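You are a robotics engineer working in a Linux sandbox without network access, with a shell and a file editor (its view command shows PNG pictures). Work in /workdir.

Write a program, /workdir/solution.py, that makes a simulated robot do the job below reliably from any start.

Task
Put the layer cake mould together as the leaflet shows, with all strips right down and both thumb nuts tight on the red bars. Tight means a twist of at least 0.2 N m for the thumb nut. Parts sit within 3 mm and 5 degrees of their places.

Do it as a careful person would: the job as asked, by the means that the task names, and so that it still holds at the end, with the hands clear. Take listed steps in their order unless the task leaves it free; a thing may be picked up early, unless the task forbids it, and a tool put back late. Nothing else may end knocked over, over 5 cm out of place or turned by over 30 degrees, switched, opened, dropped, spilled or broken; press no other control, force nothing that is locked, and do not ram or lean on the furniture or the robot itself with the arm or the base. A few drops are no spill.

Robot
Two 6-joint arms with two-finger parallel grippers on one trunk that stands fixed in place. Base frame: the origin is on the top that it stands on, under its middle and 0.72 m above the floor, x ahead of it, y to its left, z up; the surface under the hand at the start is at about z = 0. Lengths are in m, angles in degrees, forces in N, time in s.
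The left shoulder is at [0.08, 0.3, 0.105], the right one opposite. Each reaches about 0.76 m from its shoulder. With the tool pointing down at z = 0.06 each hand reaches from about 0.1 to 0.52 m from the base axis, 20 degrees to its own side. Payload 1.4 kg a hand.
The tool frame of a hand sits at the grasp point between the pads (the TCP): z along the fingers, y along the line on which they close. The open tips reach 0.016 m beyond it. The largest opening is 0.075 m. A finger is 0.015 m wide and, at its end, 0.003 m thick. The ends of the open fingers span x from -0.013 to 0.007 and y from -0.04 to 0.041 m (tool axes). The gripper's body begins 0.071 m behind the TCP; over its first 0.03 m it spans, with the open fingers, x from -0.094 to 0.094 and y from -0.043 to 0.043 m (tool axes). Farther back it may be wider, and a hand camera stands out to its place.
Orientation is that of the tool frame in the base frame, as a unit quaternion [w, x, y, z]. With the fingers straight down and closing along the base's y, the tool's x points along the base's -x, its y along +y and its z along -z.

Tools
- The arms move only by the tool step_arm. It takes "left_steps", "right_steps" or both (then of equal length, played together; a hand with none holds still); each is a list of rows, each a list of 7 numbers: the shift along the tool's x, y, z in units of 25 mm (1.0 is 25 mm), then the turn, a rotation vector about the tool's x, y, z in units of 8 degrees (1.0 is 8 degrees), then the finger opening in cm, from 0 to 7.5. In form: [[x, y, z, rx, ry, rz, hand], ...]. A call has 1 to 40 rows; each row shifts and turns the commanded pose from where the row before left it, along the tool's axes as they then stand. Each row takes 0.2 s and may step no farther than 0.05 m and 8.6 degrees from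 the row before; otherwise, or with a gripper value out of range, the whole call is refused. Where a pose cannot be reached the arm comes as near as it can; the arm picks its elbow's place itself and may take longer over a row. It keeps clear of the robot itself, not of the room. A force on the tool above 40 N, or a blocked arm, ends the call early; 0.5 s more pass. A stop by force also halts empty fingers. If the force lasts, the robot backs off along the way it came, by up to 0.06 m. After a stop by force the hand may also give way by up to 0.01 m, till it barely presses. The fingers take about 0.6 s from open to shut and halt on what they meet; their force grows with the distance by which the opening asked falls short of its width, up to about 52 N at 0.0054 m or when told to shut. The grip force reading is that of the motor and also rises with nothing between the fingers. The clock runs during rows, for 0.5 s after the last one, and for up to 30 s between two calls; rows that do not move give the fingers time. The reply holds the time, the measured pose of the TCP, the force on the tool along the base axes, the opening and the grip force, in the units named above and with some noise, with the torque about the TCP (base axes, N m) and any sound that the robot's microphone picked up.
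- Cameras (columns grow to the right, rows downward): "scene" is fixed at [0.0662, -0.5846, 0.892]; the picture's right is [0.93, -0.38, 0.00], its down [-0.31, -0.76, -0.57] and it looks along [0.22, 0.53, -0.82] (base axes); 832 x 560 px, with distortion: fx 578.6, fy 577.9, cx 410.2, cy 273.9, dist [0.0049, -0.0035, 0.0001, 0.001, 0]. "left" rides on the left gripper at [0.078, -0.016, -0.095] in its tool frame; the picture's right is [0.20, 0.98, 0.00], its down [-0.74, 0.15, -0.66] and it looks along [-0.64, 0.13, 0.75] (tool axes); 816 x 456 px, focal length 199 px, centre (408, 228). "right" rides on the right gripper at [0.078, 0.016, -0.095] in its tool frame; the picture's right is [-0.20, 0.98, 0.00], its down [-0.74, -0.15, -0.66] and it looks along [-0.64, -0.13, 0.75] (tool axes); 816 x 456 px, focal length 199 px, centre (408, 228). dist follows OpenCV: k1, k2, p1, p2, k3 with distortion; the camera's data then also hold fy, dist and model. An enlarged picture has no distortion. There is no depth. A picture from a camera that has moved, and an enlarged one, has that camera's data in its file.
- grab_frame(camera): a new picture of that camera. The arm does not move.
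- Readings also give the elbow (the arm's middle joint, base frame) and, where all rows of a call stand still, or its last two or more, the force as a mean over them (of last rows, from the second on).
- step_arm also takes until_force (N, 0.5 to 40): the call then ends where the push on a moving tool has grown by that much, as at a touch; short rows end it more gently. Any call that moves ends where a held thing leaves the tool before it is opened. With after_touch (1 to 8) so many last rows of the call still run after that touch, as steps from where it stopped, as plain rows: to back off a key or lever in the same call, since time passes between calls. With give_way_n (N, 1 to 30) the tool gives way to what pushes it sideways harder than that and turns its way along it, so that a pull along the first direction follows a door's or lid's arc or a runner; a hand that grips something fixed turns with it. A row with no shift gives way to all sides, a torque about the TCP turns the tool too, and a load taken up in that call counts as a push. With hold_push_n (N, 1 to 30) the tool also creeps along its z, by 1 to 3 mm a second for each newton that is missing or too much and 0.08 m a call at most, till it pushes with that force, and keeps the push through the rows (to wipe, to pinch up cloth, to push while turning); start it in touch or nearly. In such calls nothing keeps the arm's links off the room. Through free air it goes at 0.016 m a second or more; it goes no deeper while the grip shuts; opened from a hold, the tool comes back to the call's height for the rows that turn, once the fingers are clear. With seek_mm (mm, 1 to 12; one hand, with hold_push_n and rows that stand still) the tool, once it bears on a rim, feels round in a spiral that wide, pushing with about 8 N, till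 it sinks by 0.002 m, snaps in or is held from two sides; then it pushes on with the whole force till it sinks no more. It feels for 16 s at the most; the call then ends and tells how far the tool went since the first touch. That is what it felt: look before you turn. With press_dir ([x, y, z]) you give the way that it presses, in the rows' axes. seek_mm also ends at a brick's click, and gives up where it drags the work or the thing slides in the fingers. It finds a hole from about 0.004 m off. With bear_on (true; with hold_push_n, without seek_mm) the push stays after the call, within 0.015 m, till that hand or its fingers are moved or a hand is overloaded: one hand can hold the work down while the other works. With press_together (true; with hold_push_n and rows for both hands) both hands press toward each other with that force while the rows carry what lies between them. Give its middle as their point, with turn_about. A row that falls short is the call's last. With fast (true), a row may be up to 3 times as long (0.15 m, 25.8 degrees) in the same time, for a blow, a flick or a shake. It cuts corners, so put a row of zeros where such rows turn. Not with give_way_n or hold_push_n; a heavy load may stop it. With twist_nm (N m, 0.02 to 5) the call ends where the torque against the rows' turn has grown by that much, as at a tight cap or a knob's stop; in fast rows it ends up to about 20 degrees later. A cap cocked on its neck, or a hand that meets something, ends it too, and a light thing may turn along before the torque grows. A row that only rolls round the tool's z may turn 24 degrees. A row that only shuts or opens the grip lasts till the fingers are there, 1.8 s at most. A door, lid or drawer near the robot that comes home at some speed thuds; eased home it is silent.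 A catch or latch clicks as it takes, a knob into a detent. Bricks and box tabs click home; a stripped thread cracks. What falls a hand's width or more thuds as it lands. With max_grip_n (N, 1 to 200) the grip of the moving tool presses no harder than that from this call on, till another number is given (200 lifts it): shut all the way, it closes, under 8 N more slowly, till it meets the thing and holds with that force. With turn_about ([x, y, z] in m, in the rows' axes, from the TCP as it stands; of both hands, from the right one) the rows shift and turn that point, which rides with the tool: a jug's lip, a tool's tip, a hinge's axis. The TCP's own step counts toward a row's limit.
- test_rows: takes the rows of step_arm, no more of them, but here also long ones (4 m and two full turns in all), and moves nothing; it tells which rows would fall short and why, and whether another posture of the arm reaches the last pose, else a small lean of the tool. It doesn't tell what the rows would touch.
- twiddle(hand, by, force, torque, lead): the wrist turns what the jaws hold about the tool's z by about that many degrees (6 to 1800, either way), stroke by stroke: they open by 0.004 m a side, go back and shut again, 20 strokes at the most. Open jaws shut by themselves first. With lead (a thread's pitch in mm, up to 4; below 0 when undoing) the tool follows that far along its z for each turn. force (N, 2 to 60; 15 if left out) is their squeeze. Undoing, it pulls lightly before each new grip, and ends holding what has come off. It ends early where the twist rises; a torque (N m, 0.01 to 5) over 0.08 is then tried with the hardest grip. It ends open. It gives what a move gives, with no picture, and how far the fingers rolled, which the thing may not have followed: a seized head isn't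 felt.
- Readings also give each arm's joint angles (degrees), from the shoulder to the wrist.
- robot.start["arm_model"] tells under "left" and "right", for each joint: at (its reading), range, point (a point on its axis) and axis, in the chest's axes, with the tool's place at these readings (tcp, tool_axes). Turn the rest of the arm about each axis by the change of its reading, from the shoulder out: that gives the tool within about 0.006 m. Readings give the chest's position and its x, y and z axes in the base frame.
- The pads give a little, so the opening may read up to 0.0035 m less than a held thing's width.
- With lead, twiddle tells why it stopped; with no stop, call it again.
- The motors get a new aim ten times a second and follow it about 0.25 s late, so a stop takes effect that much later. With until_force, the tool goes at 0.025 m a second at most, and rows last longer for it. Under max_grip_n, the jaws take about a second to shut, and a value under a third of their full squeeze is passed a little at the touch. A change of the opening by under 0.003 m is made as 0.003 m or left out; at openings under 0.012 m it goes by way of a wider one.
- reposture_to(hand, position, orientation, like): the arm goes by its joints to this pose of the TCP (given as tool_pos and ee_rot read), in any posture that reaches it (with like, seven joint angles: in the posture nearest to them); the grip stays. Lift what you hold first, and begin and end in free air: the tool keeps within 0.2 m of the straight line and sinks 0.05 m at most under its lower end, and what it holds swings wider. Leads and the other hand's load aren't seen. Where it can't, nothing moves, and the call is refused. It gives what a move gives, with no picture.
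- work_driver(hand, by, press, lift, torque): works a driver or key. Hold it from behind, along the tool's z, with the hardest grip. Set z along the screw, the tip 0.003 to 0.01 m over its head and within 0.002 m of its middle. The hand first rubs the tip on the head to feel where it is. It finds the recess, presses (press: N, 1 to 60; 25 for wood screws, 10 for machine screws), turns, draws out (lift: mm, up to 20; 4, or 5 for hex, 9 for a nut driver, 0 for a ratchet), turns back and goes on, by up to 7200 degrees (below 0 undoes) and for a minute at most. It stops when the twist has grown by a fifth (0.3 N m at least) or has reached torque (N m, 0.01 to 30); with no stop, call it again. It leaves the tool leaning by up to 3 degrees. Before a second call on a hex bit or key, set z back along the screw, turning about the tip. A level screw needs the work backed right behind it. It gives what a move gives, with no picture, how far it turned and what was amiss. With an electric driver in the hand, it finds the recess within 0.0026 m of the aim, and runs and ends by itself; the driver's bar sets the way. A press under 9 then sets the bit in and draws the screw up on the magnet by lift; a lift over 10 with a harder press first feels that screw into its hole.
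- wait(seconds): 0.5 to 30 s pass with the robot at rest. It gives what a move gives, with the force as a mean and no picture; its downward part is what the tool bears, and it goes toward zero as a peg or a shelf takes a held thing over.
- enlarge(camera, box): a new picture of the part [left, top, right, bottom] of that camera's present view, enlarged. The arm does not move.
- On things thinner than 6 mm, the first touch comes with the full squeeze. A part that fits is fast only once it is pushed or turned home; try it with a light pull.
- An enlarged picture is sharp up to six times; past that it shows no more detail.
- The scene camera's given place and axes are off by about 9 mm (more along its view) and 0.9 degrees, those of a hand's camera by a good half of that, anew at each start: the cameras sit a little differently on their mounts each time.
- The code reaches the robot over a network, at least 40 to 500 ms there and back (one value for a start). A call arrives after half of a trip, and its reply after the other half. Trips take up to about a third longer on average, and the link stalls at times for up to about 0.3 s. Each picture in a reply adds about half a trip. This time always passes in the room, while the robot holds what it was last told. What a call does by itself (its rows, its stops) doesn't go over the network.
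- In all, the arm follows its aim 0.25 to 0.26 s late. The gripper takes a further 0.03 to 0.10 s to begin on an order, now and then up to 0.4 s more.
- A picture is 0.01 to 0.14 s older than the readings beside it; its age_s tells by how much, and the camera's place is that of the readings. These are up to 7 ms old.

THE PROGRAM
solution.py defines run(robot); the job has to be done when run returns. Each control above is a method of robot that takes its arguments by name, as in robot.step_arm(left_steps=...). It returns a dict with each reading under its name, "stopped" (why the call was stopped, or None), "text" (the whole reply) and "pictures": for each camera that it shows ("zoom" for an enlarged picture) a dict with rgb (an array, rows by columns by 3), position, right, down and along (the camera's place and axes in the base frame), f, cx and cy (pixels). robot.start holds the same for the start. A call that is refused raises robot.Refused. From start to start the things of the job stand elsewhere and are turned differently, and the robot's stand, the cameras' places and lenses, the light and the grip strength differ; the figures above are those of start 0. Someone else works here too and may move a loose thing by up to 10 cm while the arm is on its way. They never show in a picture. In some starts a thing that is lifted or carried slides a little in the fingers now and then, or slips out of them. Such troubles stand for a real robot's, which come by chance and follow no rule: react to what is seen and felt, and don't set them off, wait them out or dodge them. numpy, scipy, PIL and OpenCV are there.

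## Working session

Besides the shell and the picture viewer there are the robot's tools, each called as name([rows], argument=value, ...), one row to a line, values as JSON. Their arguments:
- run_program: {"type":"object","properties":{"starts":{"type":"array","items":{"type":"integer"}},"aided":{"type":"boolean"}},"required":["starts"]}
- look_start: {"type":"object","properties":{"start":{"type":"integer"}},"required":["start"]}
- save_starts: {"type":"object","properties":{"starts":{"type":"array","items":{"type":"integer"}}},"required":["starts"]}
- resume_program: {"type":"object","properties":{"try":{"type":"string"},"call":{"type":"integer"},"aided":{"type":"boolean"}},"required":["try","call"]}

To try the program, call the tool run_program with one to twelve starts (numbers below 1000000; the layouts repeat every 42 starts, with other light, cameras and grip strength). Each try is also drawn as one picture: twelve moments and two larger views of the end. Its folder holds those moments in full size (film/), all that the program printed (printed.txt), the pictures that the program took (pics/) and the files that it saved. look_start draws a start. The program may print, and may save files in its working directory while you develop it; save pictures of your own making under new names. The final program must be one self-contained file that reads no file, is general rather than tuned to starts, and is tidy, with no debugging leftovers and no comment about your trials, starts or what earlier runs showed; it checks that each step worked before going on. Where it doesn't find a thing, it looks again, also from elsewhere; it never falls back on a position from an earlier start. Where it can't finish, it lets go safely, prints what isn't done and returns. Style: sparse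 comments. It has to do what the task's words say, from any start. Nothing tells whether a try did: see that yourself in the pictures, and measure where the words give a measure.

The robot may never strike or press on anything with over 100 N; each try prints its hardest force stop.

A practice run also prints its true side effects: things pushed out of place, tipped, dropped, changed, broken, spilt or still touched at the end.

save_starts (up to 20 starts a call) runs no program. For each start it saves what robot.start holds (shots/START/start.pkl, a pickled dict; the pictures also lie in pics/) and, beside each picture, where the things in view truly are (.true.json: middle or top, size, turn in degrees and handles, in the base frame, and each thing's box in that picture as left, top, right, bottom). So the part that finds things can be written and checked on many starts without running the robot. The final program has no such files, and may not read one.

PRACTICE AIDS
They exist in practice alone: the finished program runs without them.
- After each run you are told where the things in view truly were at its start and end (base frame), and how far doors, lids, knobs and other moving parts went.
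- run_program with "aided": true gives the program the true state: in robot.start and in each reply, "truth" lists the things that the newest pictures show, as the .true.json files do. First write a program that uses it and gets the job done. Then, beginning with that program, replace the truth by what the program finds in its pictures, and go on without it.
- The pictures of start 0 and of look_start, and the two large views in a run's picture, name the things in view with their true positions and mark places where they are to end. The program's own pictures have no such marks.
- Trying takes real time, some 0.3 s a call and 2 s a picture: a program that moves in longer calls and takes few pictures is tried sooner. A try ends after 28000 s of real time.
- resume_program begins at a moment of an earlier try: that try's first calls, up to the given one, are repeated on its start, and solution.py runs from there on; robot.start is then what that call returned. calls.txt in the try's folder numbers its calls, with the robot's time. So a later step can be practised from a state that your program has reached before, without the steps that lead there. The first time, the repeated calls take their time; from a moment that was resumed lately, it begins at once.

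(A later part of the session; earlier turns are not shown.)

```bash
cd /workdir/dev; cat parts/a_geometry.py parts/b_shapes.py parts/c_belief.py
```

```text
"""Puts the layer cake mould together: long strips, cross strips, clamp bars, thumb nuts.

One Kalman filter holds the errors of the arms, the cameras and the things. Each picture
updates it by fitting the edges of the things' shapes. Lengths are in mm and angles in
radians, except in calls to the robot.
"""
from contextlib import suppress
from typing import NamedTuple

import cv2
import numpy as np
from numpy.linalg import inv, norm, solve
from scipy.optimize import linear_sum_assignment
from scipy.spatial.transform import Rotation

DEG = np.pi / 180
TABLE, PALE, WOOD, BRASS, GREEN, RED, DARK, OTHER = range(8)


class Trouble(Exception):
    """A step did not work."""


# Geometry

def rotation(vector):
    vector = np.array(vector, float)
    matrices = Rotation.from_rotvec(vector.reshape(-1, 3)).as_matrix()
    return matrices.reshape(vector.shape + (3,))


def rotvec(matrix):
    vectors = Rotation.from_matrix(matrix.reshape(-1, 3, 3)).as_rotvec()
    return vectors.reshape(matrix.shape[:-1])


def pose(place=(0, 0, 0), axes=np.eye(3)):
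    T = np.zeros(np.broadcast_shapes(np.shape(place)[:-1], axes.shape[:-2]) + (4, 4))
    T[..., :3, :3], T[..., :3, 3], T[..., 3, 3] = axes, place, 1
    return T


def upright(x=0, y=0, z=0, yaw=0):
    x, y, z, yaw = np.broadcast_arrays(x, y, z, yaw)
    return pose(np.stack([x, y, z], -1), rotation(yaw[..., None] * (0, 0, 1)))


def twist(x):
    return pose(x[..., :3], rotation(x[..., 3:]))


def untwist(T):
    return np.concatenate([T[..., :3, 3], rotvec(T[..., :3, :3])], -1)


def mapped(T, points):
    return points @ T[..., :3, :3].swapaxes(-1, -2) + T[..., None, :3, 3]


def adjoint(T):
    R = T[:3, :3]
    return np.block([[R, np.cross(T[:3, 3], R.T).T], [0 * R, R]])


def spread(*mm_and_degrees):
    return np.array(mm_and_degrees) * np.repeat([1, DEG], 3)


def grid(*axes):
    return np.stack(np.meshgrid(*axes, indexing="ij"), -1).reshape(-1, len(axes)).astype(float)


def circle(radius, z, count):
    angle = np.arange(count) * 2 * np.pi / count
    return np.c_[radius * np.cos(angle), radius * np.sin(angle), np.full(count, z)]


def border(x, y, z, count=12):
    along = np.linspace(-1, 1, count)
    return np.vstack([grid(x * along, (-y, y), z), grid((-x, x), y * along, z)])


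# Shapes

class Shape:
    """Edges to fit, boxes that hide and block, and patches whose colours tell the thing."""

    def __init__(self, name, height, *colours):
        self.name, self.height, self.colours = name, height, colours
        self.points, self.tangents = np.zeros((2, 0, 3))
        self.boxes = np.zeros((0, 2, 3))
        self.rods, self.patches = [], []

    def edge(self, a, b, step=3.0):
        a, run = np.array(a, float), np.subtract(b, a)
        count = max(1, round(norm(run) / step))
        shares = np.arange(1, count + 1)[:, None] / (count + 1)
        self.points = np.vstack([self.points, a + shares * run])
        self.tangents = np.vstack([self.tangents, np.tile(run / norm(run), (count, 1))])

    def rim(self, x0, x1, y0, y1, z, end_step=3.0):
        for x, y in ((x0, y0), (x1, y1)):
            self.edge((x0, y, z), (x1, y, z))
            self.edge((x, y0, z), (x, y1, z), end_step)

    def ring(self, radius, z, count):
        self.points = np.vstack([self.points, circle(radius, z, count)])
        self.tangents = np.vstack([self.tangents, np.cross((0, 0, 1), circle(1, 0, count))])

    def box(self, x0, x1, y0, y1, z0, z1):
        self.boxes = np.concatenate([self.boxes, [[(x0, y0, z0), (x1, y1, z1)]]])

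    def patch(self, points, worth):
        self.patches.append((points, np.array([worth.get(c, 0.0) for c in range(OTHER + 1)])))

    def on_table(self, inside, around, others=None):
        self.patch(inside, {TABLE: -2, **dict.fromkeys(self.colours, 1), **(others or {})})
        self.patch(around, {TABLE: 1, **dict.fromkeys(self.colours, -2)})

    def edges_from(self, eye):
        """All edge points and tangents, with the outlines of the rods as seen from eye."""
        points, tangents = [self.points], [self.tangents]
        for x, radius, z0, z1 in self.rods:
            dx, dy = eye[0] - x, eye[1]
            if np.hypot(dx, dy) > 2 * radius:
                opening = np.arccos(radius / np.hypot(dx, dy))
                for angle in np.arctan2(dy, dx) + np.array([opening, -opening]):
                    points.append(grid(x + radius * np.cos(angle), radius * np.sin(angle),
                                       np.arange(z0, z1, 2)))
                    tangents.append(0 * points[-1] + (0, 0, 1))
        return np.vstack(points), np.vstack(tangents)


GROOVES, NOTCHES, STUDS = (-67.5, -22.5, 22.5, 67.5), (-56, 0, 56), (-88, 88)
LONG_SLOTS, CROSS_SLOTS = (-60, -20, 20, 60), (-40, 0, 40)
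SLOT_FLOOR, RACK_TOP, GROOVE_FLOOR, DECK, STUD_TOP = 9, 21, 9, 13, 77


def plate_shape():
    shape = Shape("base plate", DECK, PALE)
    shape.rim(-115, 115, -90, 90, DECK)
    shape.box(-115, 115, -90, 90, 3, DECK)
    for y in GROOVES:
        shape.rim(-104.5, 104.5, y - 4.3, y + 4.3, DECK, 1.5)
    for x in STUDS:
        shape.rods.append((x, 4, DECK + 3, STUD_TOP - 3))
        shape.box(x - 2.7, x + 2.7, -2.7, 2.7, DECK, STUD_TOP)
    shape.on_table(np.vstack([border(110, 85, DECK), border(60, 45, DECK, 6)]),
                   border(123, 98, 7, 16), {WOOD: -2})
    return shape


def rack_shape(name, x, y, strips, strangers):
    shape = Shape(name, RACK_TOP, WOOD, BRASS)
    shape.rim(-x, x, -y, y, RACK_TOP)
    shape.box(-x, x, -y, y, 0, RACK_TOP)
    for corner in grid((-x, x), (-y, y)):
        shape.edge((*corner, 2), (*corner, RACK_TOP))
    shape.on_table(np.vstack([border(x - 5, y - 5, RACK_TOP), border(x / 2, y / 2, RACK_TOP, 6)]),
                   border(x + 10, y + 10, 10, 16), {strips: 0.7, strangers: -2})
    return shape


def long_strip_shape():
    shape = Shape("long strip", 44, PALE)
    shape.box(-102, 102, -2.5, 2.5, 0, 24)
    for a, b in np.reshape([-102, *np.add.outer(NOTCHES, (-3, 3)).flat, 102], (-1, 2)):
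        shape.box(a, b, -2.5, 2.5, 24, 42)
        shape.box(a + 2, b - 2, -2.5, 2.5, 42, 44)
        for x, y in ((a, -2.5), (b, 2.5)):
            shape.edge((a + 2, y, 44), (b - 2, y, 44))
            shape.edge((x, -2.5, 42), (x, 2.5, 42), 1.5)
        for x, y in grid((a, b), (-2.5, 2.5)):
            shape.edge((x, y, 0 if abs(x) == 102 else 24), (x, y, 42), 2)
    for y in (-2.5, 2.5):
        shape.edge((-102, y, 0), (102, y, 0))
    return shape


def cross_strip_shape():
    shape = Shape("cross strip", 40, GREEN)
    shape.box(-83, 83, -2.5, 2.5, 20, 40)
    shape.rim(-83, 83, -2.5, 2.5, 40, 1)
    for a, b in np.reshape([-83, *np.add.outer(GROOVES, (-3, 3)).flat, 83], (-1, 2)):
        shape.box(a, b, -2.5, 2.5, 0, 20)
        for y in (-2.5, 2.5):
            shape.edge((a + 2, y, 0), (b - 2, y, 0))
        for x, y in grid((a, b), (-2.5, 2.5)):
            shape.edge((x, y, 2), (x, y, 40 if abs(x) == 83 else 20), 2)
    return shape


def bar_shape():
    shape = Shape("clamp bar", 16, RED)
    shape.rim(-80, 80, -11, 11, 16, 1.5)
    shape.ring(4.6, 16, 20)
    shape.box(-80, 80, -11, 11, 6, 16)
    for side in (-1, 1):
        shape.box(*sorted((side * 70.5, side * 80)), -11, 11, 0, 6)
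        shape.edge((-70, side * 11, 6), (70, side * 11, 6))
        shape.edge((side * 80, -11, 0), (side * 80, 11, 0), 2)
    for corner in grid((-80, 80), (-11, 11)):
        shape.edge((*corner, 0), (*corner, 16), 2)
    shape.on_table(border(77, 8, 13), border(88, 19, 10))
    return shape


def nut_shape():
    shape = Shape("thumb nut", 16, BRASS, WOOD)
    shape.ring(14.5, 15.5, 48)
    shape.ring(4.1, 16, 24)
    shape.ring(14.5, 5, 48)
    shape.rods.append((0, 14.7, 6, 15))
    for x, y in ((10, 10), (13.4, 5), (5, 13.4)):
        shape.box(-x, x, -y, y, 5, 15.4)
    shape.on_table(np.vstack([circle(12, 13, 16), circle(12, 8, 8)]), circle(24, 10, 24))
    return shape


def leaflet_shape():
    """Its origin is the middle of its front foot, and it leans back along x."""
    shape = Shape("leaflet", 0, PALE)
    for z in range(0, 265, 53):
        shape.box(z / 2, 193, -210, 210, z, z + 53)
    sheet = grid(0, np.linspace(-200, 200, 16), (8, 40, 120, 250))
    sheet[:, 0] = sheet[:, 2] / 2
    shape.on_table(sheet, np.vstack([grid((-10, -25), np.linspace(-200, 200, 16), 0),
                                     grid((10, 40, 70), (-260, -230, 230, 260), 0)]))
    return shape


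def finger_shape(side):
    shape = Shape("finger", 0, DARK)
    corners = FINGER * (1, side, 1)
    for a, b, step in ((0, 1, 4), (1, 2, 3), (3, 4, 1), (4, 5, 3), (5, 6, 3)):
        shape.edge(corners[a], corners[b], step)
    return shape


# A finger's corners in the tool frame, with y counted outward from its pad.
FINGER = np.array([(-51.5, 2.2, -36.8), (-6.9, -0.4, 13), (4, 0.2, 15.5), (6, -0.2, 13.6),
                   (6, 2.5, 14.5), (5.9, 7.4, -12.6), (5.9, 18.5, -39), (4.7, 24.7, -60),
                   (6.3, 2.9, -53.5), (2, 26, -67), (-55, 3, -60), (-50, 22, -60)])
HEEL = grid(range(-92, -19, 12), (0, 14, 28), (-49, -70))
PLATE, BAR, NUT, LEAFLET = plate_shape(), bar_shape(), nut_shape(), leaflet_shape()
LONG, CROSS = long_strip_shape(), cross_strip_shape()
LONG_RACK = rack_shape("long strip holder", 113, 77, PALE, GREEN)
CROSS_RACK = rack_shape("cross strip holder", 94, 57, GREEN, PALE)


# Belief

class Belief:
    """The joint covariance of the errors of all frames."""

    def __init__(self):
        self.frames, self.cov = [], np.zeros((0, 0))

    def save(self):
        return self.cov.copy(), [frame.value for frame in self.frames]

    def restore(self, saved):
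        self.cov = saved[0].copy()
        for frame, value in zip(self.frames, saved[1]):
            frame.value = value

    def shift(self, errors):
        for frame in self.frames:
            frame.nudge(errors[frame.span])

    def measure(self, H, errors, sigmas):
        """Takes in that H times the state's error was found to be errors."""
        gain = solve(H @ self.cov @ H.T + np.diag(np.square(sigmas)), H @ self.cov).T
        self.shift(gain @ errors)
        self.cov = self.cov - gain @ H @ self.cov
        self.cov = (self.cov + self.cov.T) / 2


class Frame:
    """An uncertain pose within a parent frame, or within the world."""

    def __init__(self, belief, value, sigmas, parent=None):
        self.belief, self.value, self.parent = belief, value, parent
        self.span = slice(len(belief.cov), len(belief.cov) + len(sigmas))
        belief.frames.append(self)
        belief.cov = np.pad(belief.cov, (0, len(sigmas)))
        self.loosen(sigmas)

    def world(self):
        return self.parent.world() @ self.value if self.parent else self.value

    def seen_from(self, other):
        return inv(other.world()) @ self.world()

    def freedoms(self):
        return adjoint(self.world())

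    def jacobian(self):
        J = self.parent.jacobian() if self.parent else np.zeros((6, len(self.belief.cov)))
        J[:, self.span] = self.freedoms()
        return J

    def jacobian_from(self, other):
        """How the state's errors move this frame against the other, in this frame's axes."""
        return adjoint(inv(self.world())) @ (self.jacobian() - (other.jacobian() if other else 0))

    def doubt_from(self, other):
        H = self.jacobian_from(other)
        return H @ self.belief.cov @ H.T

    def nudge(self, errors):
        if errors.any():
            self.value = self.value @ twist(errors)

    def loosen(self, sigmas):
        self.belief.cov[self.span, self.span] += np.diag(np.square(sigmas))

    def reset(self, value, sigmas, keep=0.0):
        self.value = value
        self.belief.cov[self.span] *= keep
        self.belief.cov[:, self.span] *= keep
        self.loosen(sigmas * np.sqrt(1 - keep ** 2))

    def attach(self, parent):
        change = np.eye(len(self.belief.cov))
        change[self.span] = self.jacobian_from(parent)
        self.belief.cov = change @ self.belief.cov @ change.T
        self.value, self.parent = self.seen_from(parent) if parent else self.world(), parent


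class Body(Frame):
    """A thing; its value is None while its place is unknown."""

    def __init__(self, belief, shape, value=None, sigmas=np.zeros(6), parent=None):
        super().__init__(belief, value, sigmas, parent)
        self.shape, self.last, self.handled = shape, upright(300), False

    def forget(self):
        self.last, self.parent = self.world(), None
        self.reset(None, np.zeros(6))

    def known(self):
        return self.value is not None and (not isinstance(self.parent, Body) or self.parent.known())
```

```bash
cd /workdir/dev; cat parts/d_vision.py parts/f_bench.py; cat harness.py; cat sum.sh; cat ../solution.py; cat ed.py build.sh
```

```text
# Vision

def camera_pose(picture):
    axes = np.array([picture["right"], picture["down"], picture["along"]]).T
    return pose(1000 * np.array(picture["position"]), rotation(rotvec(axes)))


def log_colours(rgb):
    logs = np.log(cv2.GaussianBlur(rgb.astype(np.float32), (0, 0), 0.7) + 6)
    return logs[..., 0] - logs[..., 1], logs[..., 2] - logs[..., 1], logs.mean(2)


def table_tone(rgb):
    """The colour of the blue table top, by which a camera's cast is taken out."""
    red, blue, light = log_colours(rgb)
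    tone, least = np.array([-0.25, 0.13, np.log(110)]), 0.1
    for _ in range(3):
        table = (blue - red > least) & (blue > -0.05) & (light > np.log(45))
        if table.mean() > 0.02:
            tone = np.array([np.median(channel[table]) for channel in (red, blue, light)])
            least = tone[1] - tone[0] - 0.1
    return tone


class Camera(Frame):
    def __init__(self, belief, name, picture, value, sigmas, parent=None):
        super().__init__(belief, value, sigmas, parent)
        self.name, self.nominal, self.tone = name, value, table_tone(picture["rgb"])
        self.f, self.size = picture["f"], np.array(picture["rgb"].shape[1::-1])

    def box_around(self, points):
        """The part of the picture to enlarge so that it shows these points of the world."""
        local = mapped(inv(self.world()), points)
        pixels = np.clip(local[:, :2] / np.maximum(local[:, 2:], 1) * self.f + self.size / 2, 0, self.size)
        half = np.clip(0.55 * (np.ptp(pixels, axis=0) / self.size).max(), 1 / 8, 1 / 2.5) * self.size
        middle = np.clip((pixels.min(0) + pixels.max(0)) / 2, half, self.size - half)
        return np.rint([*(middle - half), *(middle + half)]).astype(int).tolist()


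class View:
    """A picture without distortion, with a colour label for each pixel."""

    def __init__(self, camera, picture):
        self.camera, self.f = camera, float(picture["f"])
        self.centre = np.array([picture["cx"], picture["cy"]]) - 0.5
        rgb = np.ascontiguousarray(picture["rgb"])
        if "dist" in picture:
            lens, ideal = (np.c_[np.diag([self.f, fy, 0])[:, :2], [*self.centre, 1]]
                           for fy in (picture["fy"], self.f))
            rgb = cv2.undistort(rgb, lens, np.array(picture["dist"], float), None, ideal)
        self.image = rgb.astype(np.float32)
        self.size = np.array(rgb.shape[1::-1])
        self.hidden = np.zeros(rgb.shape[:2], np.uint8)
        red, blue, light = (channel - tone for channel, tone in zip(log_colours(rgb), camera.tone))
        red, blue = red - 0.27, blue + 0.14
        rules = {RED: (red > 0.55) & (blue > -1.2 * red),
                 GREEN: (red < -0.22) & (blue < -0.25),
                 BRASS: (red > 0) & (blue < -1.3),
                 WOOD: (red > 0.05) & (blue < -0.4),
                 DARK: (light < -1.5) | ((light < -0.62) & (blue - red < 0.2)
                                         & (abs(red) < 0.25) & (blue > -0.4)),
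                 TABLE: (blue - red > 0.17) & (blue > -0.08),
                 PALE: (abs(red) < 0.2) & (blue > -0.35) & (blue < 0.15)}
        self.label = np.select(list(rules.values()), list(rules), OTHER).astype(np.uint8)

    def pixels(self, points):
        return points[..., :2] / np.maximum(points[..., 2:], 1e-3) * self.f + self.centre

    def lookup(self, layer, pixels, outside):
        index = np.rint(np.clip(pixels, -1, self.size)).astype(int) + 1
        return np.pad(layer, 1, constant_values=outside)[index[..., 1], index[..., 0]]

    def hide(self, points):
        """Masks the convex hull of these points of the world."""
        local = mapped(inv(self.camera.world()), points)
        if local[:, 2].min() > 5:
            hull = cv2.convexHull(np.rint(self.pixels(local)).astype(np.int32))
            for layer, mark in ((self.hidden, 1), (self.label, OTHER)):
                cv2.fillConvexPoly(layer, hull, mark)
                cv2.polylines(layer, [hull], True, mark, 1 + round(self.f / 70))

    def likeness(self, shape, poses):
        """How well the colours fit the shape at each of these poses; 2 is perfect."""
        local = inv(self.camera.world()) @ poses
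        return sum(worth[self.lookup(self.label, self.pixels(mapped(local, points)), OTHER)].mean(-1)
                   for points, worth in shape.patches)

    def best_match(self, shape, start, cov, rng):
        """The likeliest twist of the pose start within cov, by the cross-entropy method."""
        mean, least, prior = np.zeros(6), 0.002 * cov, inv(cov + 1e-12 * np.eye(6))
        for _ in range(9):
            trials = rng.multivariate_normal(mean, cov, 500, method="eigh")
            scores = self.likeness(shape, start @ twist(trials))
            scores -= 0.004 * (trials @ prior * trials).sum(1)
            best = trials[np.argsort(-scores)[:40]]
            cov = (best - mean).T @ (best - mean) / len(best) + least
            mean = best.mean(0)
        return mean

    def candidates(self, shape, rng):
        """The best poses for a shape anywhere on the table, with their likeness."""
        rows, columns = np.nonzero(np.isin(self.label, shape.colours))
        eye = self.camera.world()
        rays = np.c_[(np.c_[columns, rows] - self.centre) / self.f, 1 + 0 * rows] @ eye[:3, :3].T
        x, y, _ = (eye[:3, 3] + rays * (shape.height - eye[2, 3]) / np.minimum(rays[:, 2:], -1e-6)).T
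        near = (x > 50) & (x < 750) & (abs(y) < 650)
        cells = np.unique(np.rint(np.c_[x, y][near] / 5), axis=0) * 5
        if not len(cells):
            return []
        x, y = cells[rng.integers(len(cells), size=min(6000, 30 * len(cells)))].T
        poses = upright(x, y, 0, rng.uniform(-np.pi, np.pi, len(x)))
        scores, found = self.likeness(shape, poses), []
        while len(found) < 5 and scores.max() > 0.3:
            start = poses[scores.argmax()]
            scores[norm(poses[:, :3, 3] - start[:3, 3], axis=1) < 30] = 0
            cov = np.diag(spread(15, 15, 0, 0, 0, 15) ** 2)
            best = start @ twist(self.best_match(shape, start, cov, rng))
            found.append((self.likeness(shape, best), best))
        return sorted(found, key=lambda pair: -pair[0])


def occluded(eye, points, solids):
    hidden = np.zeros(len(points), bool)
    for shape, place in solids:
        local = mapped(inv(place), np.vstack([eye, points]))
        rays = (local[1:] - local[0])[:, None] + 1e-9
        faces = (shape.boxes + [[0.05], [-0.05]] - local[0]).swapaxes(0, 1)[:, None] / rays
        enter, leave = faces.min(0).max(2), faces.max(0).min(2)
        hidden |= ((enter < leave) & (enter < 1) & (leave > 0)).any(1)
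    return hidden


class Outline:
    """The edge points of a body that a view should show, and the edges found near them."""

    def __init__(self, view, body, solids):
        self.view, self.body = view, body
        T = body.seen_from(view.camera)
        points, tangents = body.shape.edges_from(inv(T)[:3, 3])
        local = mapped(T, points)
        pixels = view.pixels(local)
        shown = (view.lookup(view.hidden, pixels, 1) == 0) & (local[:, 2] > 20)
        shown &= ((pixels > 3) & (pixels < view.size - 4)).all(1)
        shown &= norm(np.cross(local, tangents @ T[:3, :3].T), axis=1) > 0.12 * norm(local, axis=1)
        shown[shown] = ~occluded(view.camera.world()[:3, 3], mapped(body.world(), points[shown]), solids)
        self.points, self.tangents = points[shown], tangents[shown]
        self.jacobian = body.jacobian_from(view.camera)

    def search(self, reach):
        view, T = self.view, self.body.seen_from(self.view.camera)
        self.pixels = view.pixels(mapped(T, self.points))
        along = view.pixels(mapped(T, self.points + 0.1 * self.tangents)) - self.pixels
        along = (along / norm(along, axis=1, keepdims=True))[:, None]
        self.normals = along[..., ::-1] * (-1, 1)
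        steps = np.arange(-np.ceil(reach) - 2, np.ceil(reach) + 2.1, 0.5)
        line = self.pixels[:, None] + steps[:, None] * self.normals
        profile = sum(cv2.remap(view.image, (line + side * along).astype(np.float32), None,
                                cv2.INTER_LINEAR, borderMode=cv2.BORDER_REPLICATE)
                      for side in (-1.2, 0, 1.2)) / 3
        slope = norm(profile[:, 3:] - profile[:, :-3], axis=2)
        light = norm(profile[:, 4:-1] + profile[:, 1:-4], axis=2) / 2
        before, peak, after = slope[:, :-2], slope[:, 1:-1], slope[:, 2:]
        bend = np.minimum(before - 2 * peak + after, -1e-6)
        self.offsets = steps[2:-3] + 0.25 + 0.25 * np.clip((before - after) / bend, -1, 1)
        self.strength = (peak > before) * (peak >= after) * np.clip((peak - 5) / (0.3 * light + 15), 0, 1)
        spots = self.pixels[:, None] + self.offsets[..., None] * self.normals
        sides = view.lookup(view.label, np.array([spots - 2 * self.normals, spots + 2 * self.normals]), OTHER)
        self.strength *= np.where(np.isin(sides, self.body.shape.colours).any(0), 1, 0.15)
        self.strength *= view.lookup(view.hidden, spots, 1) == 0

    def pull(self, sigma):
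        """Information matrix and gradient for the body's pose; also weighs each point."""
        T = self.body.seen_from(self.view.camera)
        local, normals = mapped(T, self.points), self.normals[:, 0]
        gaps = self.offsets - ((self.view.pixels(local) - self.pixels) * normals).sum(1)[:, None]
        shares = self.strength * np.exp(-0.5 * (gaps / sigma) ** 2)
        total = shares.sum(1) + 1e-9
        self.weights = total / (total + 0.12)
        slopes = np.c_[normals, -(normals * local[:, :2]).sum(1) / local[:, 2]]
        slopes = slopes * self.view.f / local[:, 2:] @ T[:3, :3]
        J = np.c_[slopes, np.cross(self.points, slopes)]
        weighted = J.T * self.weights / (3 * sigma ** 2)
        information, gradient = weighted @ J, weighted @ ((shares * gaps).sum(1) / total)
        damping = np.eye(6) + information * spread(0.12, 0.12, 0.12, 0.05, 0.05, 0.03) ** 2
        return solve(damping, information), solve(damping, gradient)


class Fit:
    """How well edges were met, and how unlikely the change was that it took (chi squared)."""

    def __init__(self, outlines, surprise):
        self.outlines, self.surprise = outlines, surprise

    def support(self, body, parts=()):
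        """The share of the edges that were met, lengthwise or crosswise, whichever is less."""
        views = {}
        for outline in self.outlines:
            if outline.body in (body, *parts):
                runs = outline.tangents @ outline.body.seen_from(body)[:3, :3].T
                views.setdefault(outline.view, []).append(np.c_[outline.weights, abs(runs[:, :2]) < 0.8])
        shares = [min(rows[across > 0, 0].mean() for across in rows.T[1:] if across.sum() >= 7)
                  for rows in map(np.vstack, views.values())]
        return np.mean(shares or 0.0)


def fit_edges(views, bodies, solids, blur):
    """Updates the belief so that the bodies' edges meet the views'; blur is the doubt in pixels."""
    belief, finest = bodies[0].belief, 0.7
    prior, errors = belief.save(), np.zeros(len(belief.cov))
    sigmas = np.geomspace(blur, finest, max(2, int(np.log(blur / finest) / 0.4) + 2))
    for level, sigma in enumerate(sigmas):
        if level in (0, len(sigmas) - 2):
            places = [(body.shape, body.world()) for body in solids]
            outlines = [Outline(view, body, places) for view in views for body in bodies]
            outlines = [outline for outline in outlines if len(outline.points) >= 15]
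        for outline in outlines:
            outline.search(2.5 * sigma)
        for _ in range(4):
            information, gradient = np.zeros_like(belief.cov), np.zeros_like(errors)
            for outline in outlines:
                own_information, own_gradient = outline.pull(sigma)
                information += outline.jacobian.T @ own_information @ outline.jacobian
                gradient += outline.jacobian.T @ own_gradient
            cov = solve(np.eye(len(errors)) + prior[0] @ information, prior[0])
            errors += 1.3 * (cov @ (gradient + information @ errors) - errors)
            belief.restore(prior)
            belief.shift(errors)
    belief.cov = (cov + cov.T) / 2
    return Fit(outlines, errors @ gradient)


# Seeing

ON_TABLE = spread(15, 15, 0.2, 0.1, 0.1, 12)
IN_SLOT = spread(0.7, 0.3, 0.15, 1, 0.1, 0.15)
SETTLING = spread(1, 1, 1, 1.5, 0.7, 0.5)   # of a part that is let go


class Place(NamedTuple):
    """Where a part can rest: on a base, or with none on the table."""
    base: Body
    value: np.ndarray

    def world(self):
        return self.base.world() @ self.value if self.base else self.value


def rest(part, place):
    """How far above its place a part comes to rest: a nut slides only to the start of the thread."""
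    return 7 if part.shape is NUT and place.base else 0


class Bench:
    """The robot and the things, as far as they are known."""

    def __init__(self, robot):
        self.robot, self.belief, self.rng = robot, Belief(), np.random.default_rng(0)
        self.hands = [Hand(robot, self.belief, side) for side in ("left", "right")]
        picture = robot.start["pictures"]["scene"]
        self.scene = Camera(self.belief, "scene", picture, camera_pose(picture), spread(8, 8, 12, 0.7, 0.7, 0.7))
        self.loose = [Body(self.belief, shape)
                      for shape in (PLATE, LONG_RACK, CROSS_RACK, BAR, BAR, NUT, NUT, LEAFLET)]
        self.plate, long_rack, cross_rack = self.loose[:3]
        self.bars, self.nuts, self.leaflet = self.loose[3:5], self.loose[5:7], self.loose[7]
        self.leaflet_likeness = 1.2
        self.longs, self.crosses = (
            [Body(self.belief, shape, upright(0, y, SLOT_FLOOR), IN_SLOT, rack) for y in slots]
            for shape, slots, rack in ((LONG, LONG_SLOTS, long_rack), (CROSS, CROSS_SLOTS, cross_rack)))
        self.slots = {parts[0].shape: [Place(part.parent, part.value) for part in parts]
                      for parts in (self.longs, self.crosses)}
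        self.places = {shape: [Place(self.plate, value) for value in values] for shape, values in (
            (LONG, upright(0, GROOVES, GROOVE_FLOOR)), (CROSS, upright(NOTCHES, 0, DECK, np.pi / 2)),
            (BAR, upright(STUDS, 0, 47, np.pi / 2)), (NUT, upright(STUDS, 0, 63)))}
        self.active = self.watcher = self.overview = None
        self.setbacks = []   # tool poses at which a step went wrong

    def other(self, hand):
        return self.hands[hand is self.hands[0]]

    def bodies(self):
        return [body for body in self.loose + self.longs + self.crosses if body.known()]

    def view(self, camera, box=None, picture=None):
        if picture is None and box is None:
            picture = self.robot.grab_frame(camera=camera.name)["pictures"][camera.name]
        elif picture is None:
            picture = self.robot.enlarge(camera=camera.name, box=box)["pictures"]["zoom"]
        view = View(camera, picture)
< truncated lines 289-306 >
...iew.camera), 60, method="eigh")
        local = mapped(body.seen_from(view.camera) @ twist(trials), body.shape.boxes.mean(1))
        pixels = np.clip(view.pixels(local), -view.size, 2 * view.size)
        return norm(pixels.std(0), axis=1).max()

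    def align(self, view, body):
        cov = 2 * body.doubt_from(view.camera)
        errors = view.best_match(body.shape, body.world(), cov, self.rng)
        self.belief.measure(body.jacobian_from(view.camera), errors, spread(2, 2, 2, 1, 1, 1))

    def parts_on(self, body):
        return [part for part in self.bodies() if part.parent is body]

    def occupant(self, shape, place):
        return next((part for part in self.parts_on(place.base) if part.shape is shape
                     and norm(part.value[:2, 3] - place.value[:2, 3]) < 12), None)

    def vacancies(self, part):
        return [place for place in self.places[part.shape] + self.slots.get(part.shape, [])
                if place.base.known() and self.occupant(part.shape, place) in (None, part)]

    def confirm(self, view, body):
        """Fits the body with what sits on it. Gives the fit if the view bears it out."""
        saved, parts = self.belief.save(), self.parts_on(body)
        if body.parent is None and self.blur(view, body) > 5:
            self.align(view, body)
        fit = fit_edges([view], [body, *parts], self.bodies(), np.clip(1.5 * self.blur(view, body), 2.5, 4))
        if fit.support(body, parts) > 0.5 + max(0, fit.surprise - 40) / 500:
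            return fit
        self.belief.restore(saved)
        return None

    def track(self, views, part, usual, rare):
        """Fits a part that has shifted by the usual sigmas or, from several guesses, by the rare."""
        part.loosen(usual)
        saved = self.belief.save()
        fit = fit_edges(views, [part], self.bodies(), 3)
        best = fit.support(part) + 0.04, self.belief.save()
        if best[0] < 0.68 or fit.surprise > 8:
            self.belief.restore(saved)
            part.loosen(rare)
            saved = self.belief.save()
            for guess in self.rng.normal(size=(25, 6)) * rare * np.linspace(0, 1.5, 25)[:, None] ** 0.5:
                self.belief.restore(saved)
                part.nudge(guess)
                support = fit_edges(views, [part], self.bodies(), 4).support(part)
                if support > best[0]:
                    best = support, self.belief.save()
        self.belief.restore(best[1] if best[0] > 0.5 else saved)
        return best[0] > 0.5

    def search(self, view, body):
        """Looks for a body all over the view."""
        twins = [other.world()[:3, 3] for other in self.bodies() if other.shape is body.shape and other is not body]
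        saved = self.belief.save()
        for likeness, place in view.candidates(body.shape, self.rng):
            if likeness > 1.2 and all(norm(place[:2, 3] - twin[:2]) > 22 for twin in twins):
                if place[:3, 0] @ body.last[:3, 0] < 0:
                    place = place @ upright(yaw=np.pi)
                body.reset(place, ON_TABLE)
                # Where it lies depends on where the camera really is.
                errors = body.doubt_from(view.camera).diagonal()[:2]
                body.loosen(np.r_[np.sqrt(errors), 0, 0, 0, 0])
                self.belief.measure(body.jacobian_from(view.camera)[:2], np.zeros(2), (10, 10))
                if self.confirm(view, body) and view.likeness(body.shape, body.world()) > 1:
                    return True
                self.belief.restore(saved)
        return False

    def search_places(self, view, part):
        """Looks for a part that has got lost in each free slot and place that would take it."""
        for place in self.vacancies(part):
            saved = self.belief.save()
            part.parent = place.base
            part.reset(place.value @ upright(z=rest(part, place)), SETTLING)
            if fit_edges([view], [part], self.bodies(), 3).support(part) > 0.62:
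                return
            self.belief.restore(saved)
            part.parent = None

    def find_leaflet(self, view):
        """The leaflet is only kept clear of, so the view in which it fits best is enough."""
        for likeness, place in view.candidates(LEAFLET, self.rng):
            facing = place[:2, 0] @ place[:2, 3]
            if facing > 350 and likeness > self.leaflet_likeness:
                self.leaflet.value, self.leaflet_likeness = place, likeness

    def shown(self, view, body):
        """The share of the body that the view should show."""
        local = mapped(body.seen_from(view.camera), body.shape.patches[0][0])
        return (view.lookup(view.hidden, view.pixels(local), 1) == 0).mean()

    def scan(self, view):
        """Checks the things that are known and looks for the others."""
        for part in self.longs + self.crosses + self.bars + self.nuts:
            if part.value is None and part.handled:
                self.search_places(view, part)
        things = [body for body in self.loose if body.parent is None and body is not self.leaflet]
        for body in things:
            if body.known() and self.shown(view, body) > 0.5 and not self.confirm(view, body):
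                if view.likeness(body.shape, body.world()) < 0:
                    body.forget()
        for body in things:
            if not body.known():
                self.search(view, body)
        self.find_leaflet(view)

    def fit_fingers(self, hand):
        """Finds how the camera sits on the hand from where it sees the open fingers."""
        view, saved, results = self.view(hand.camera), self.belief.save(), []
        for shift in ((0, 0, 0), (0, 7, 0), (0, -7, 0), (5, 0, 5), (-5, 0, -5)):
            hand.camera.value = pose(shift) @ hand.camera.value
            outlines = fit_edges([view], hand.fingers, [], 8).outlines
            results.append((sum(outline.weights.mean() for outline in outlines) / 2, self.belief.save()))
            self.belief.restore(saved)
        support, saved = max(results, key=lambda result: result[0])
        if support > 0.55:
            self.belief.restore(saved)
            fit_edges([self.view(hand.camera, [306, 150, 510, 264])], hand.fingers, [], 3)
            hand.camera.loosen(spread(0.2, 0.2, 0.2, 0.05, 0.05, 0.05))
        return support > 0.55


"""development wrapper: logs, overlays, snapshots"""
import sys,time,pickle,os,traceback,glob,builtins
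sys.path.insert(0,'/workdir/dev')
import numpy as np,cv2,core
from core import *
np.set_printoptions(precision=2,suppress=True,linewidth=200)
NAMES={'base plate':'mould base plate','long strip':'long mould strip','cross strip':'cross mould strip'}
U=np.repeat([1,DEG],3)
class Tap:
    def __init__(s,robot):
        s.r=robot;s.start=robot.start;s.Refused=robot.Refused;s.n=0;s.truth=robot.start.get('truth');s.clock=0;s.pics=0;s.last=None;s.seen={}
        s.watch(s.truth)
    def watch(s,truth):
        for t in truth or ():
            if 'mould strip' in t['name']: continue
            c=np.array(t['centre'])*1e3;old=s.seen.setdefault(t['name'],[])
            if not any(norm(c-o)<3 for o in old):
                if c[2]<15 or t['name'] not in('thumb nut','clamp bar'):
                    if len(old)>=(2 if t['name'] in('thumb nut','clamp bar') else 1): log('TRUTH moved',t['name'],c,t['yaw'],t['tilt'],'was',old[-1] if len(old)==1 else old)
                    old.append(c)
    def __getattr__(s,name):
        f=getattr(s.r,name)
        def call(**k):
            try: r=f(**k)
            except s.Refused as e: log('REFUSED',name,e);raise
            s.n+=1;s.clock=r.get('clock',s.clock);s.last=r
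            if r.get('pictures'): s.pics+=1
            if r.get('truth') and r.get('pictures'): s.truth=r['truth'];s.watch(s.truth)
            extra=[l for l in r['text'].split('\n') if l.strip() and not l.startswith(('clock','left_','right_','chest','left joints allow','right joints allow','stopped'))]
            if name not in('grab_frame','enlarge') and (extra or r['stopped']): log('TEXT',name,r['stopped'],extra)
            return r
        return call
tap=None;out=None;job=None
def log(*a): print(f'[{tap.n:4d} {tap.clock:6.1f}]',*a,file=out,flush=True)
def overlay(view,outlines,tag):
    im=cv2.resize(view.image.astype(np.uint8)[:,:,::-1],None,fx=1.5,fy=1.5,interpolation=cv2.INTER_CUBIC)
    for o in outlines:
        if not o.body.known() or o.view is not view: continue
        uv=view.pixels(mapped(o.body.seen_from(view.camera),o.points))
        for p,k in zip(uv,o.weights): cv2.circle(im,tuple(np.clip(np.rint(((p+.5)*1.5-.5)*4),-1e5,1e5).astype(int).tolist()),3,(0,255,255) if k>.4 else (255,0,255),-1,cv2.LINE_AA,2)
    cs,_=cv2.findContours(view.hidden,cv2.RETR_LIST,cv2.CHAIN_APPROX_SIMPLE);cv2.drawContours(im,[(c*1.5).astype(np.int32) for c in cs],-1,(255,128,0),1)
    cv2.imwrite(f'o{tap.n:04d}_{tag}.jpg',im,[1,80])
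def truth_of(body):
    if not tap.truth: return None
    c=mapped(body.world(),np.array([[0,0,body.shape.boxes[:,1,2].max()/2]]))[0]
    ts=[t for t in tap.truth if t['name']==NAMES.get(body.shape.name,body.shape.name)]
    return min(ts,key=lambda t:norm(np.array(t['centre'])*1e3-c)) if ts else None
def patch():
    fe=core.fit_edges
    def fit_edges(view,bodies,solids,blur):
        r=fe(view,bodies,solids,blur);fit_edges.last=(view,r,blur);fit_edges.n+=1;return r
    fit_edges.n=0
    core.fit_edges=fit_edges
    cf=Bench.confirm
    def confirm(self,view,body,*a,**k):
        W=body.value;b=self.blur(view,body);ok=cf(self,view,body,*a,**k);_,r,blur=fit_edges.last
        log('  confirm' if ok else '  CONFIRM-NOT',view.camera.name,body.shape.name,'blur %.1f'%b,'sup %.2f chi %.0f'%(r.support(body,self.parts_on(body)),r.surprise),'moved',untwist(inv(W)@body.value)/U,' '.join('%s%.2f/%d'%(o.body.shape.name[0],r.support(o.body),len(o.points)) for o in r.outlines))
        if not ok or not isinstance(body.parent,Frame): overlay(view,r.outlines,body.shape.name.replace(' ','')[:9])
        return ok
    Bench.confirm=confirm
    def wrap(cls,name,after=None,before=None):
        f=getattr(cls,name)
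        def g(self,*a,**k):
            if before: before(self,*a,**k)
            r=f(self,*a,**k)
            if after: after(self,r,*a,**k)
            return r
        setattr(cls,name,g)
    wrap(Bench,'fit_fingers',lambda j,ok,h:log('fingers',h.side,ok,untwist(h.camera.value@inv(h.camera.nominal))/U))
    tr=Bench.track
    def track(self,views,part,*a):
        W=part.value;n0=fit_edges.n;ok=tr(self,views,part,*a);wide=fit_edges.n-n0>1
        sv=self.belief.save();r=fe(views,[part],self.bodies(),0.8)
        log(('  TRACK-WIDE' if wide else '  track')+('' if ok else ' NOT'),part.shape.name,'moved',untwist(inv(W)@part.value)/U,' '.join('%.2f/%d'%(Fit([o],0).support(part),len(o.points)) for o in r.outlines))
        for i,v in enumerate(views): overlay(v,r.outlines,'track%d'%i)
        self.belief.restore(sv);return ok
    Bench.track=track
    wrap(Hand,'swing',lambda h,r,q:log('  swing',h.side,q/DEG,'miss',(q-h.arm.q)/DEG,'sag',h.sag/DEG))
    wrap(Hand,'follow',lambda h,r,p,*a,**k:log('  follow',h.side,'miss',(p[-1]-h.arm.q)/DEG,untwist(inv(h.poses(p[-1]))@h.tool.world())/U,'F',h.force,'gap %.1f'%h.gap))
    wrap(Hand,'settle',lambda h,r,g,*a,**k:log('  settle',h.side,h.miss(h.straight(g)[-1])/U))
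    wrap(Hand,'grip',lambda h,r,o,*a,**k:log('  grip',h.side,o,'gap %.1f'%h.gap,tap.last.get(h.side+'_grip_force')))
    wrap(Job,'plan',lambda j,r,p,*a,**k:log('plan',p.shape.name,'%.2f'%r.cost,r.hand.side,'lean %.0f'%(np.arcsin(np.hypot(*r.grip[:2,2]))/DEG),r.grip[:3,3],'to',r.place.base and r.place.base.shape.name,r.place.value[:3,3]))
    wrap(Job,'stroke',lambda j,r,*a:log('plan stroke',r[0].side,len(r[1]),'lean %.0f'%(np.arcsin(np.hypot(*r[1][0,:2,2]))/DEG)))
    wrap(Job,'survey',lambda j,r:report(j))
    for n in('install','screw','recover'): wrap(Job,n,None,lambda j,*a,n=n:snapshot(j,n,a))
    vw=Bench.view
    def view(self,camera,box=None,picture=None):
        r=vw(self,camera,box,picture)
        for h in self.hands:
            if h.camera is camera and picture is None:
                p=next(iter(tap.last['pictures'].values()))
                e=untwist(inv(h.arm.as_read(h.arm.q)[0])@camera_pose(p)@inv(camera.nominal))/U
                if box is None and norm(e[3:])>.5: log('LATE',e)
        return r
    Bench.view=view
    def note(self,tag,hand,part,place):
        t=truth_of(part) if tag!='lowered' else None
        log(tag,part.shape.name,'off',self.offset(part,place)/U,'F',hand.force,'gap %.1f'%hand.gap,*(('truth',t['centre'],t['yaw'],t['tilt'],t['foot_top_z']) if t else ()))
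    Job.note=note
    wrap(Job,'watch',lambda j,r,*a:j.watcher or log('NO WATCHER'))
    def pr(*a): log('PRINT',*a)
    core.print=pr
class SP(pickle.Pickler):
    def persistent_id(s,o):
        if isinstance(o,Tap): return 'tap'
        if isinstance(o,Shape) and o.name!='finger': return o.name
class SU(pickle.Unpickler):
    def persistent_load(s,n):
        return tap if n=='tap' else next(v for v in vars(core).values() if isinstance(v,Shape) and v.name==n)
def snapshot(job,tag='',args=()):
    job.snap=args
    with open(f'state{tap.n:04d}.pkl','wb') as f: SP(f).dump(job)
    log('SNAPSHOT',tag)
def load(path): return SU(open(path,'rb')).load()
def report(job):
    for b in job.loose:
        if b.known():
            W=b.world();t=truth_of(b);log('at',b.shape.name,W[:3,3],'yaw %.1f'%(np.arctan2(W[1,0],W[0,0])/DEG),'truth',t and (t['centre'],t['yaw']))
        else: log('UNKNOWN',b.shape.name)
    for h in job.hands: log(h.side,'offsets',h.arm.value/DEG,'base',untwist(inv(h.arm.stand)@h.arm.parent.value)/U,'mount',untwist(h.camera.value@inv(h.camera.nominal))/U)
def start(robot,body,n=0):
    global tap,out
    out=open('log.txt','w');tap=type('T',(),dict(n=0,clock=0));tap=Tap(robot);tap.n=n;patch();t0=time.time()
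    try: body(tap)
    except Exception: log('EXCEPTION',traceback.format_exc());print(traceback.format_exc().split('\n')[-2][:100])
    print('calls',tap.n,'pics',tap.pics,'clock',tap.clock,'real %.0f cpu %.0f'%(time.time()-t0,time.process_time()))
#!/bin/sh
# usage: sum.sh NNN  -> unusual events of each run
for d in /workdir/runs/$1_start*; do echo "== $d $(tail -1 $d/printed.txt)"; grep -E "PRINT|TEXT|LATE|WATCHER|TRUTH|UNKNOWN|EXC|REFUSED|Error|Trouble" $d/log.txt | grep -v "torque grew" | cut -c1-${2:-170} | head -${3:-14}; done
import sys; sys.path.insert(0,'/workdir/dev')
import harness as H
import core
def run(robot): H.start(robot,core.run)
def sub(f,a,b,n=1):
    f='/workdir/dev/parts/'+f
    import glob; f=glob.glob(f+'*')[0]
    s=open(f).read(); assert a in s,(f,a); assert n==0 or s.count(a)==n,(f,a,s.count(a)); open(f,'w').write(s.replace(a,b))
def between(f,a,b,new):
    import glob; f=glob.glob('/workdir/dev/parts/'+f+'*')[0]
    s=open(f).read(); i=s.index(a); j=s.index(b,i) if b else len(s); open(f,'w').write(s[:i]+new+s[j:])
#!/bin/sh
cd /workdir/dev; cat parts/*.py > core.py
```

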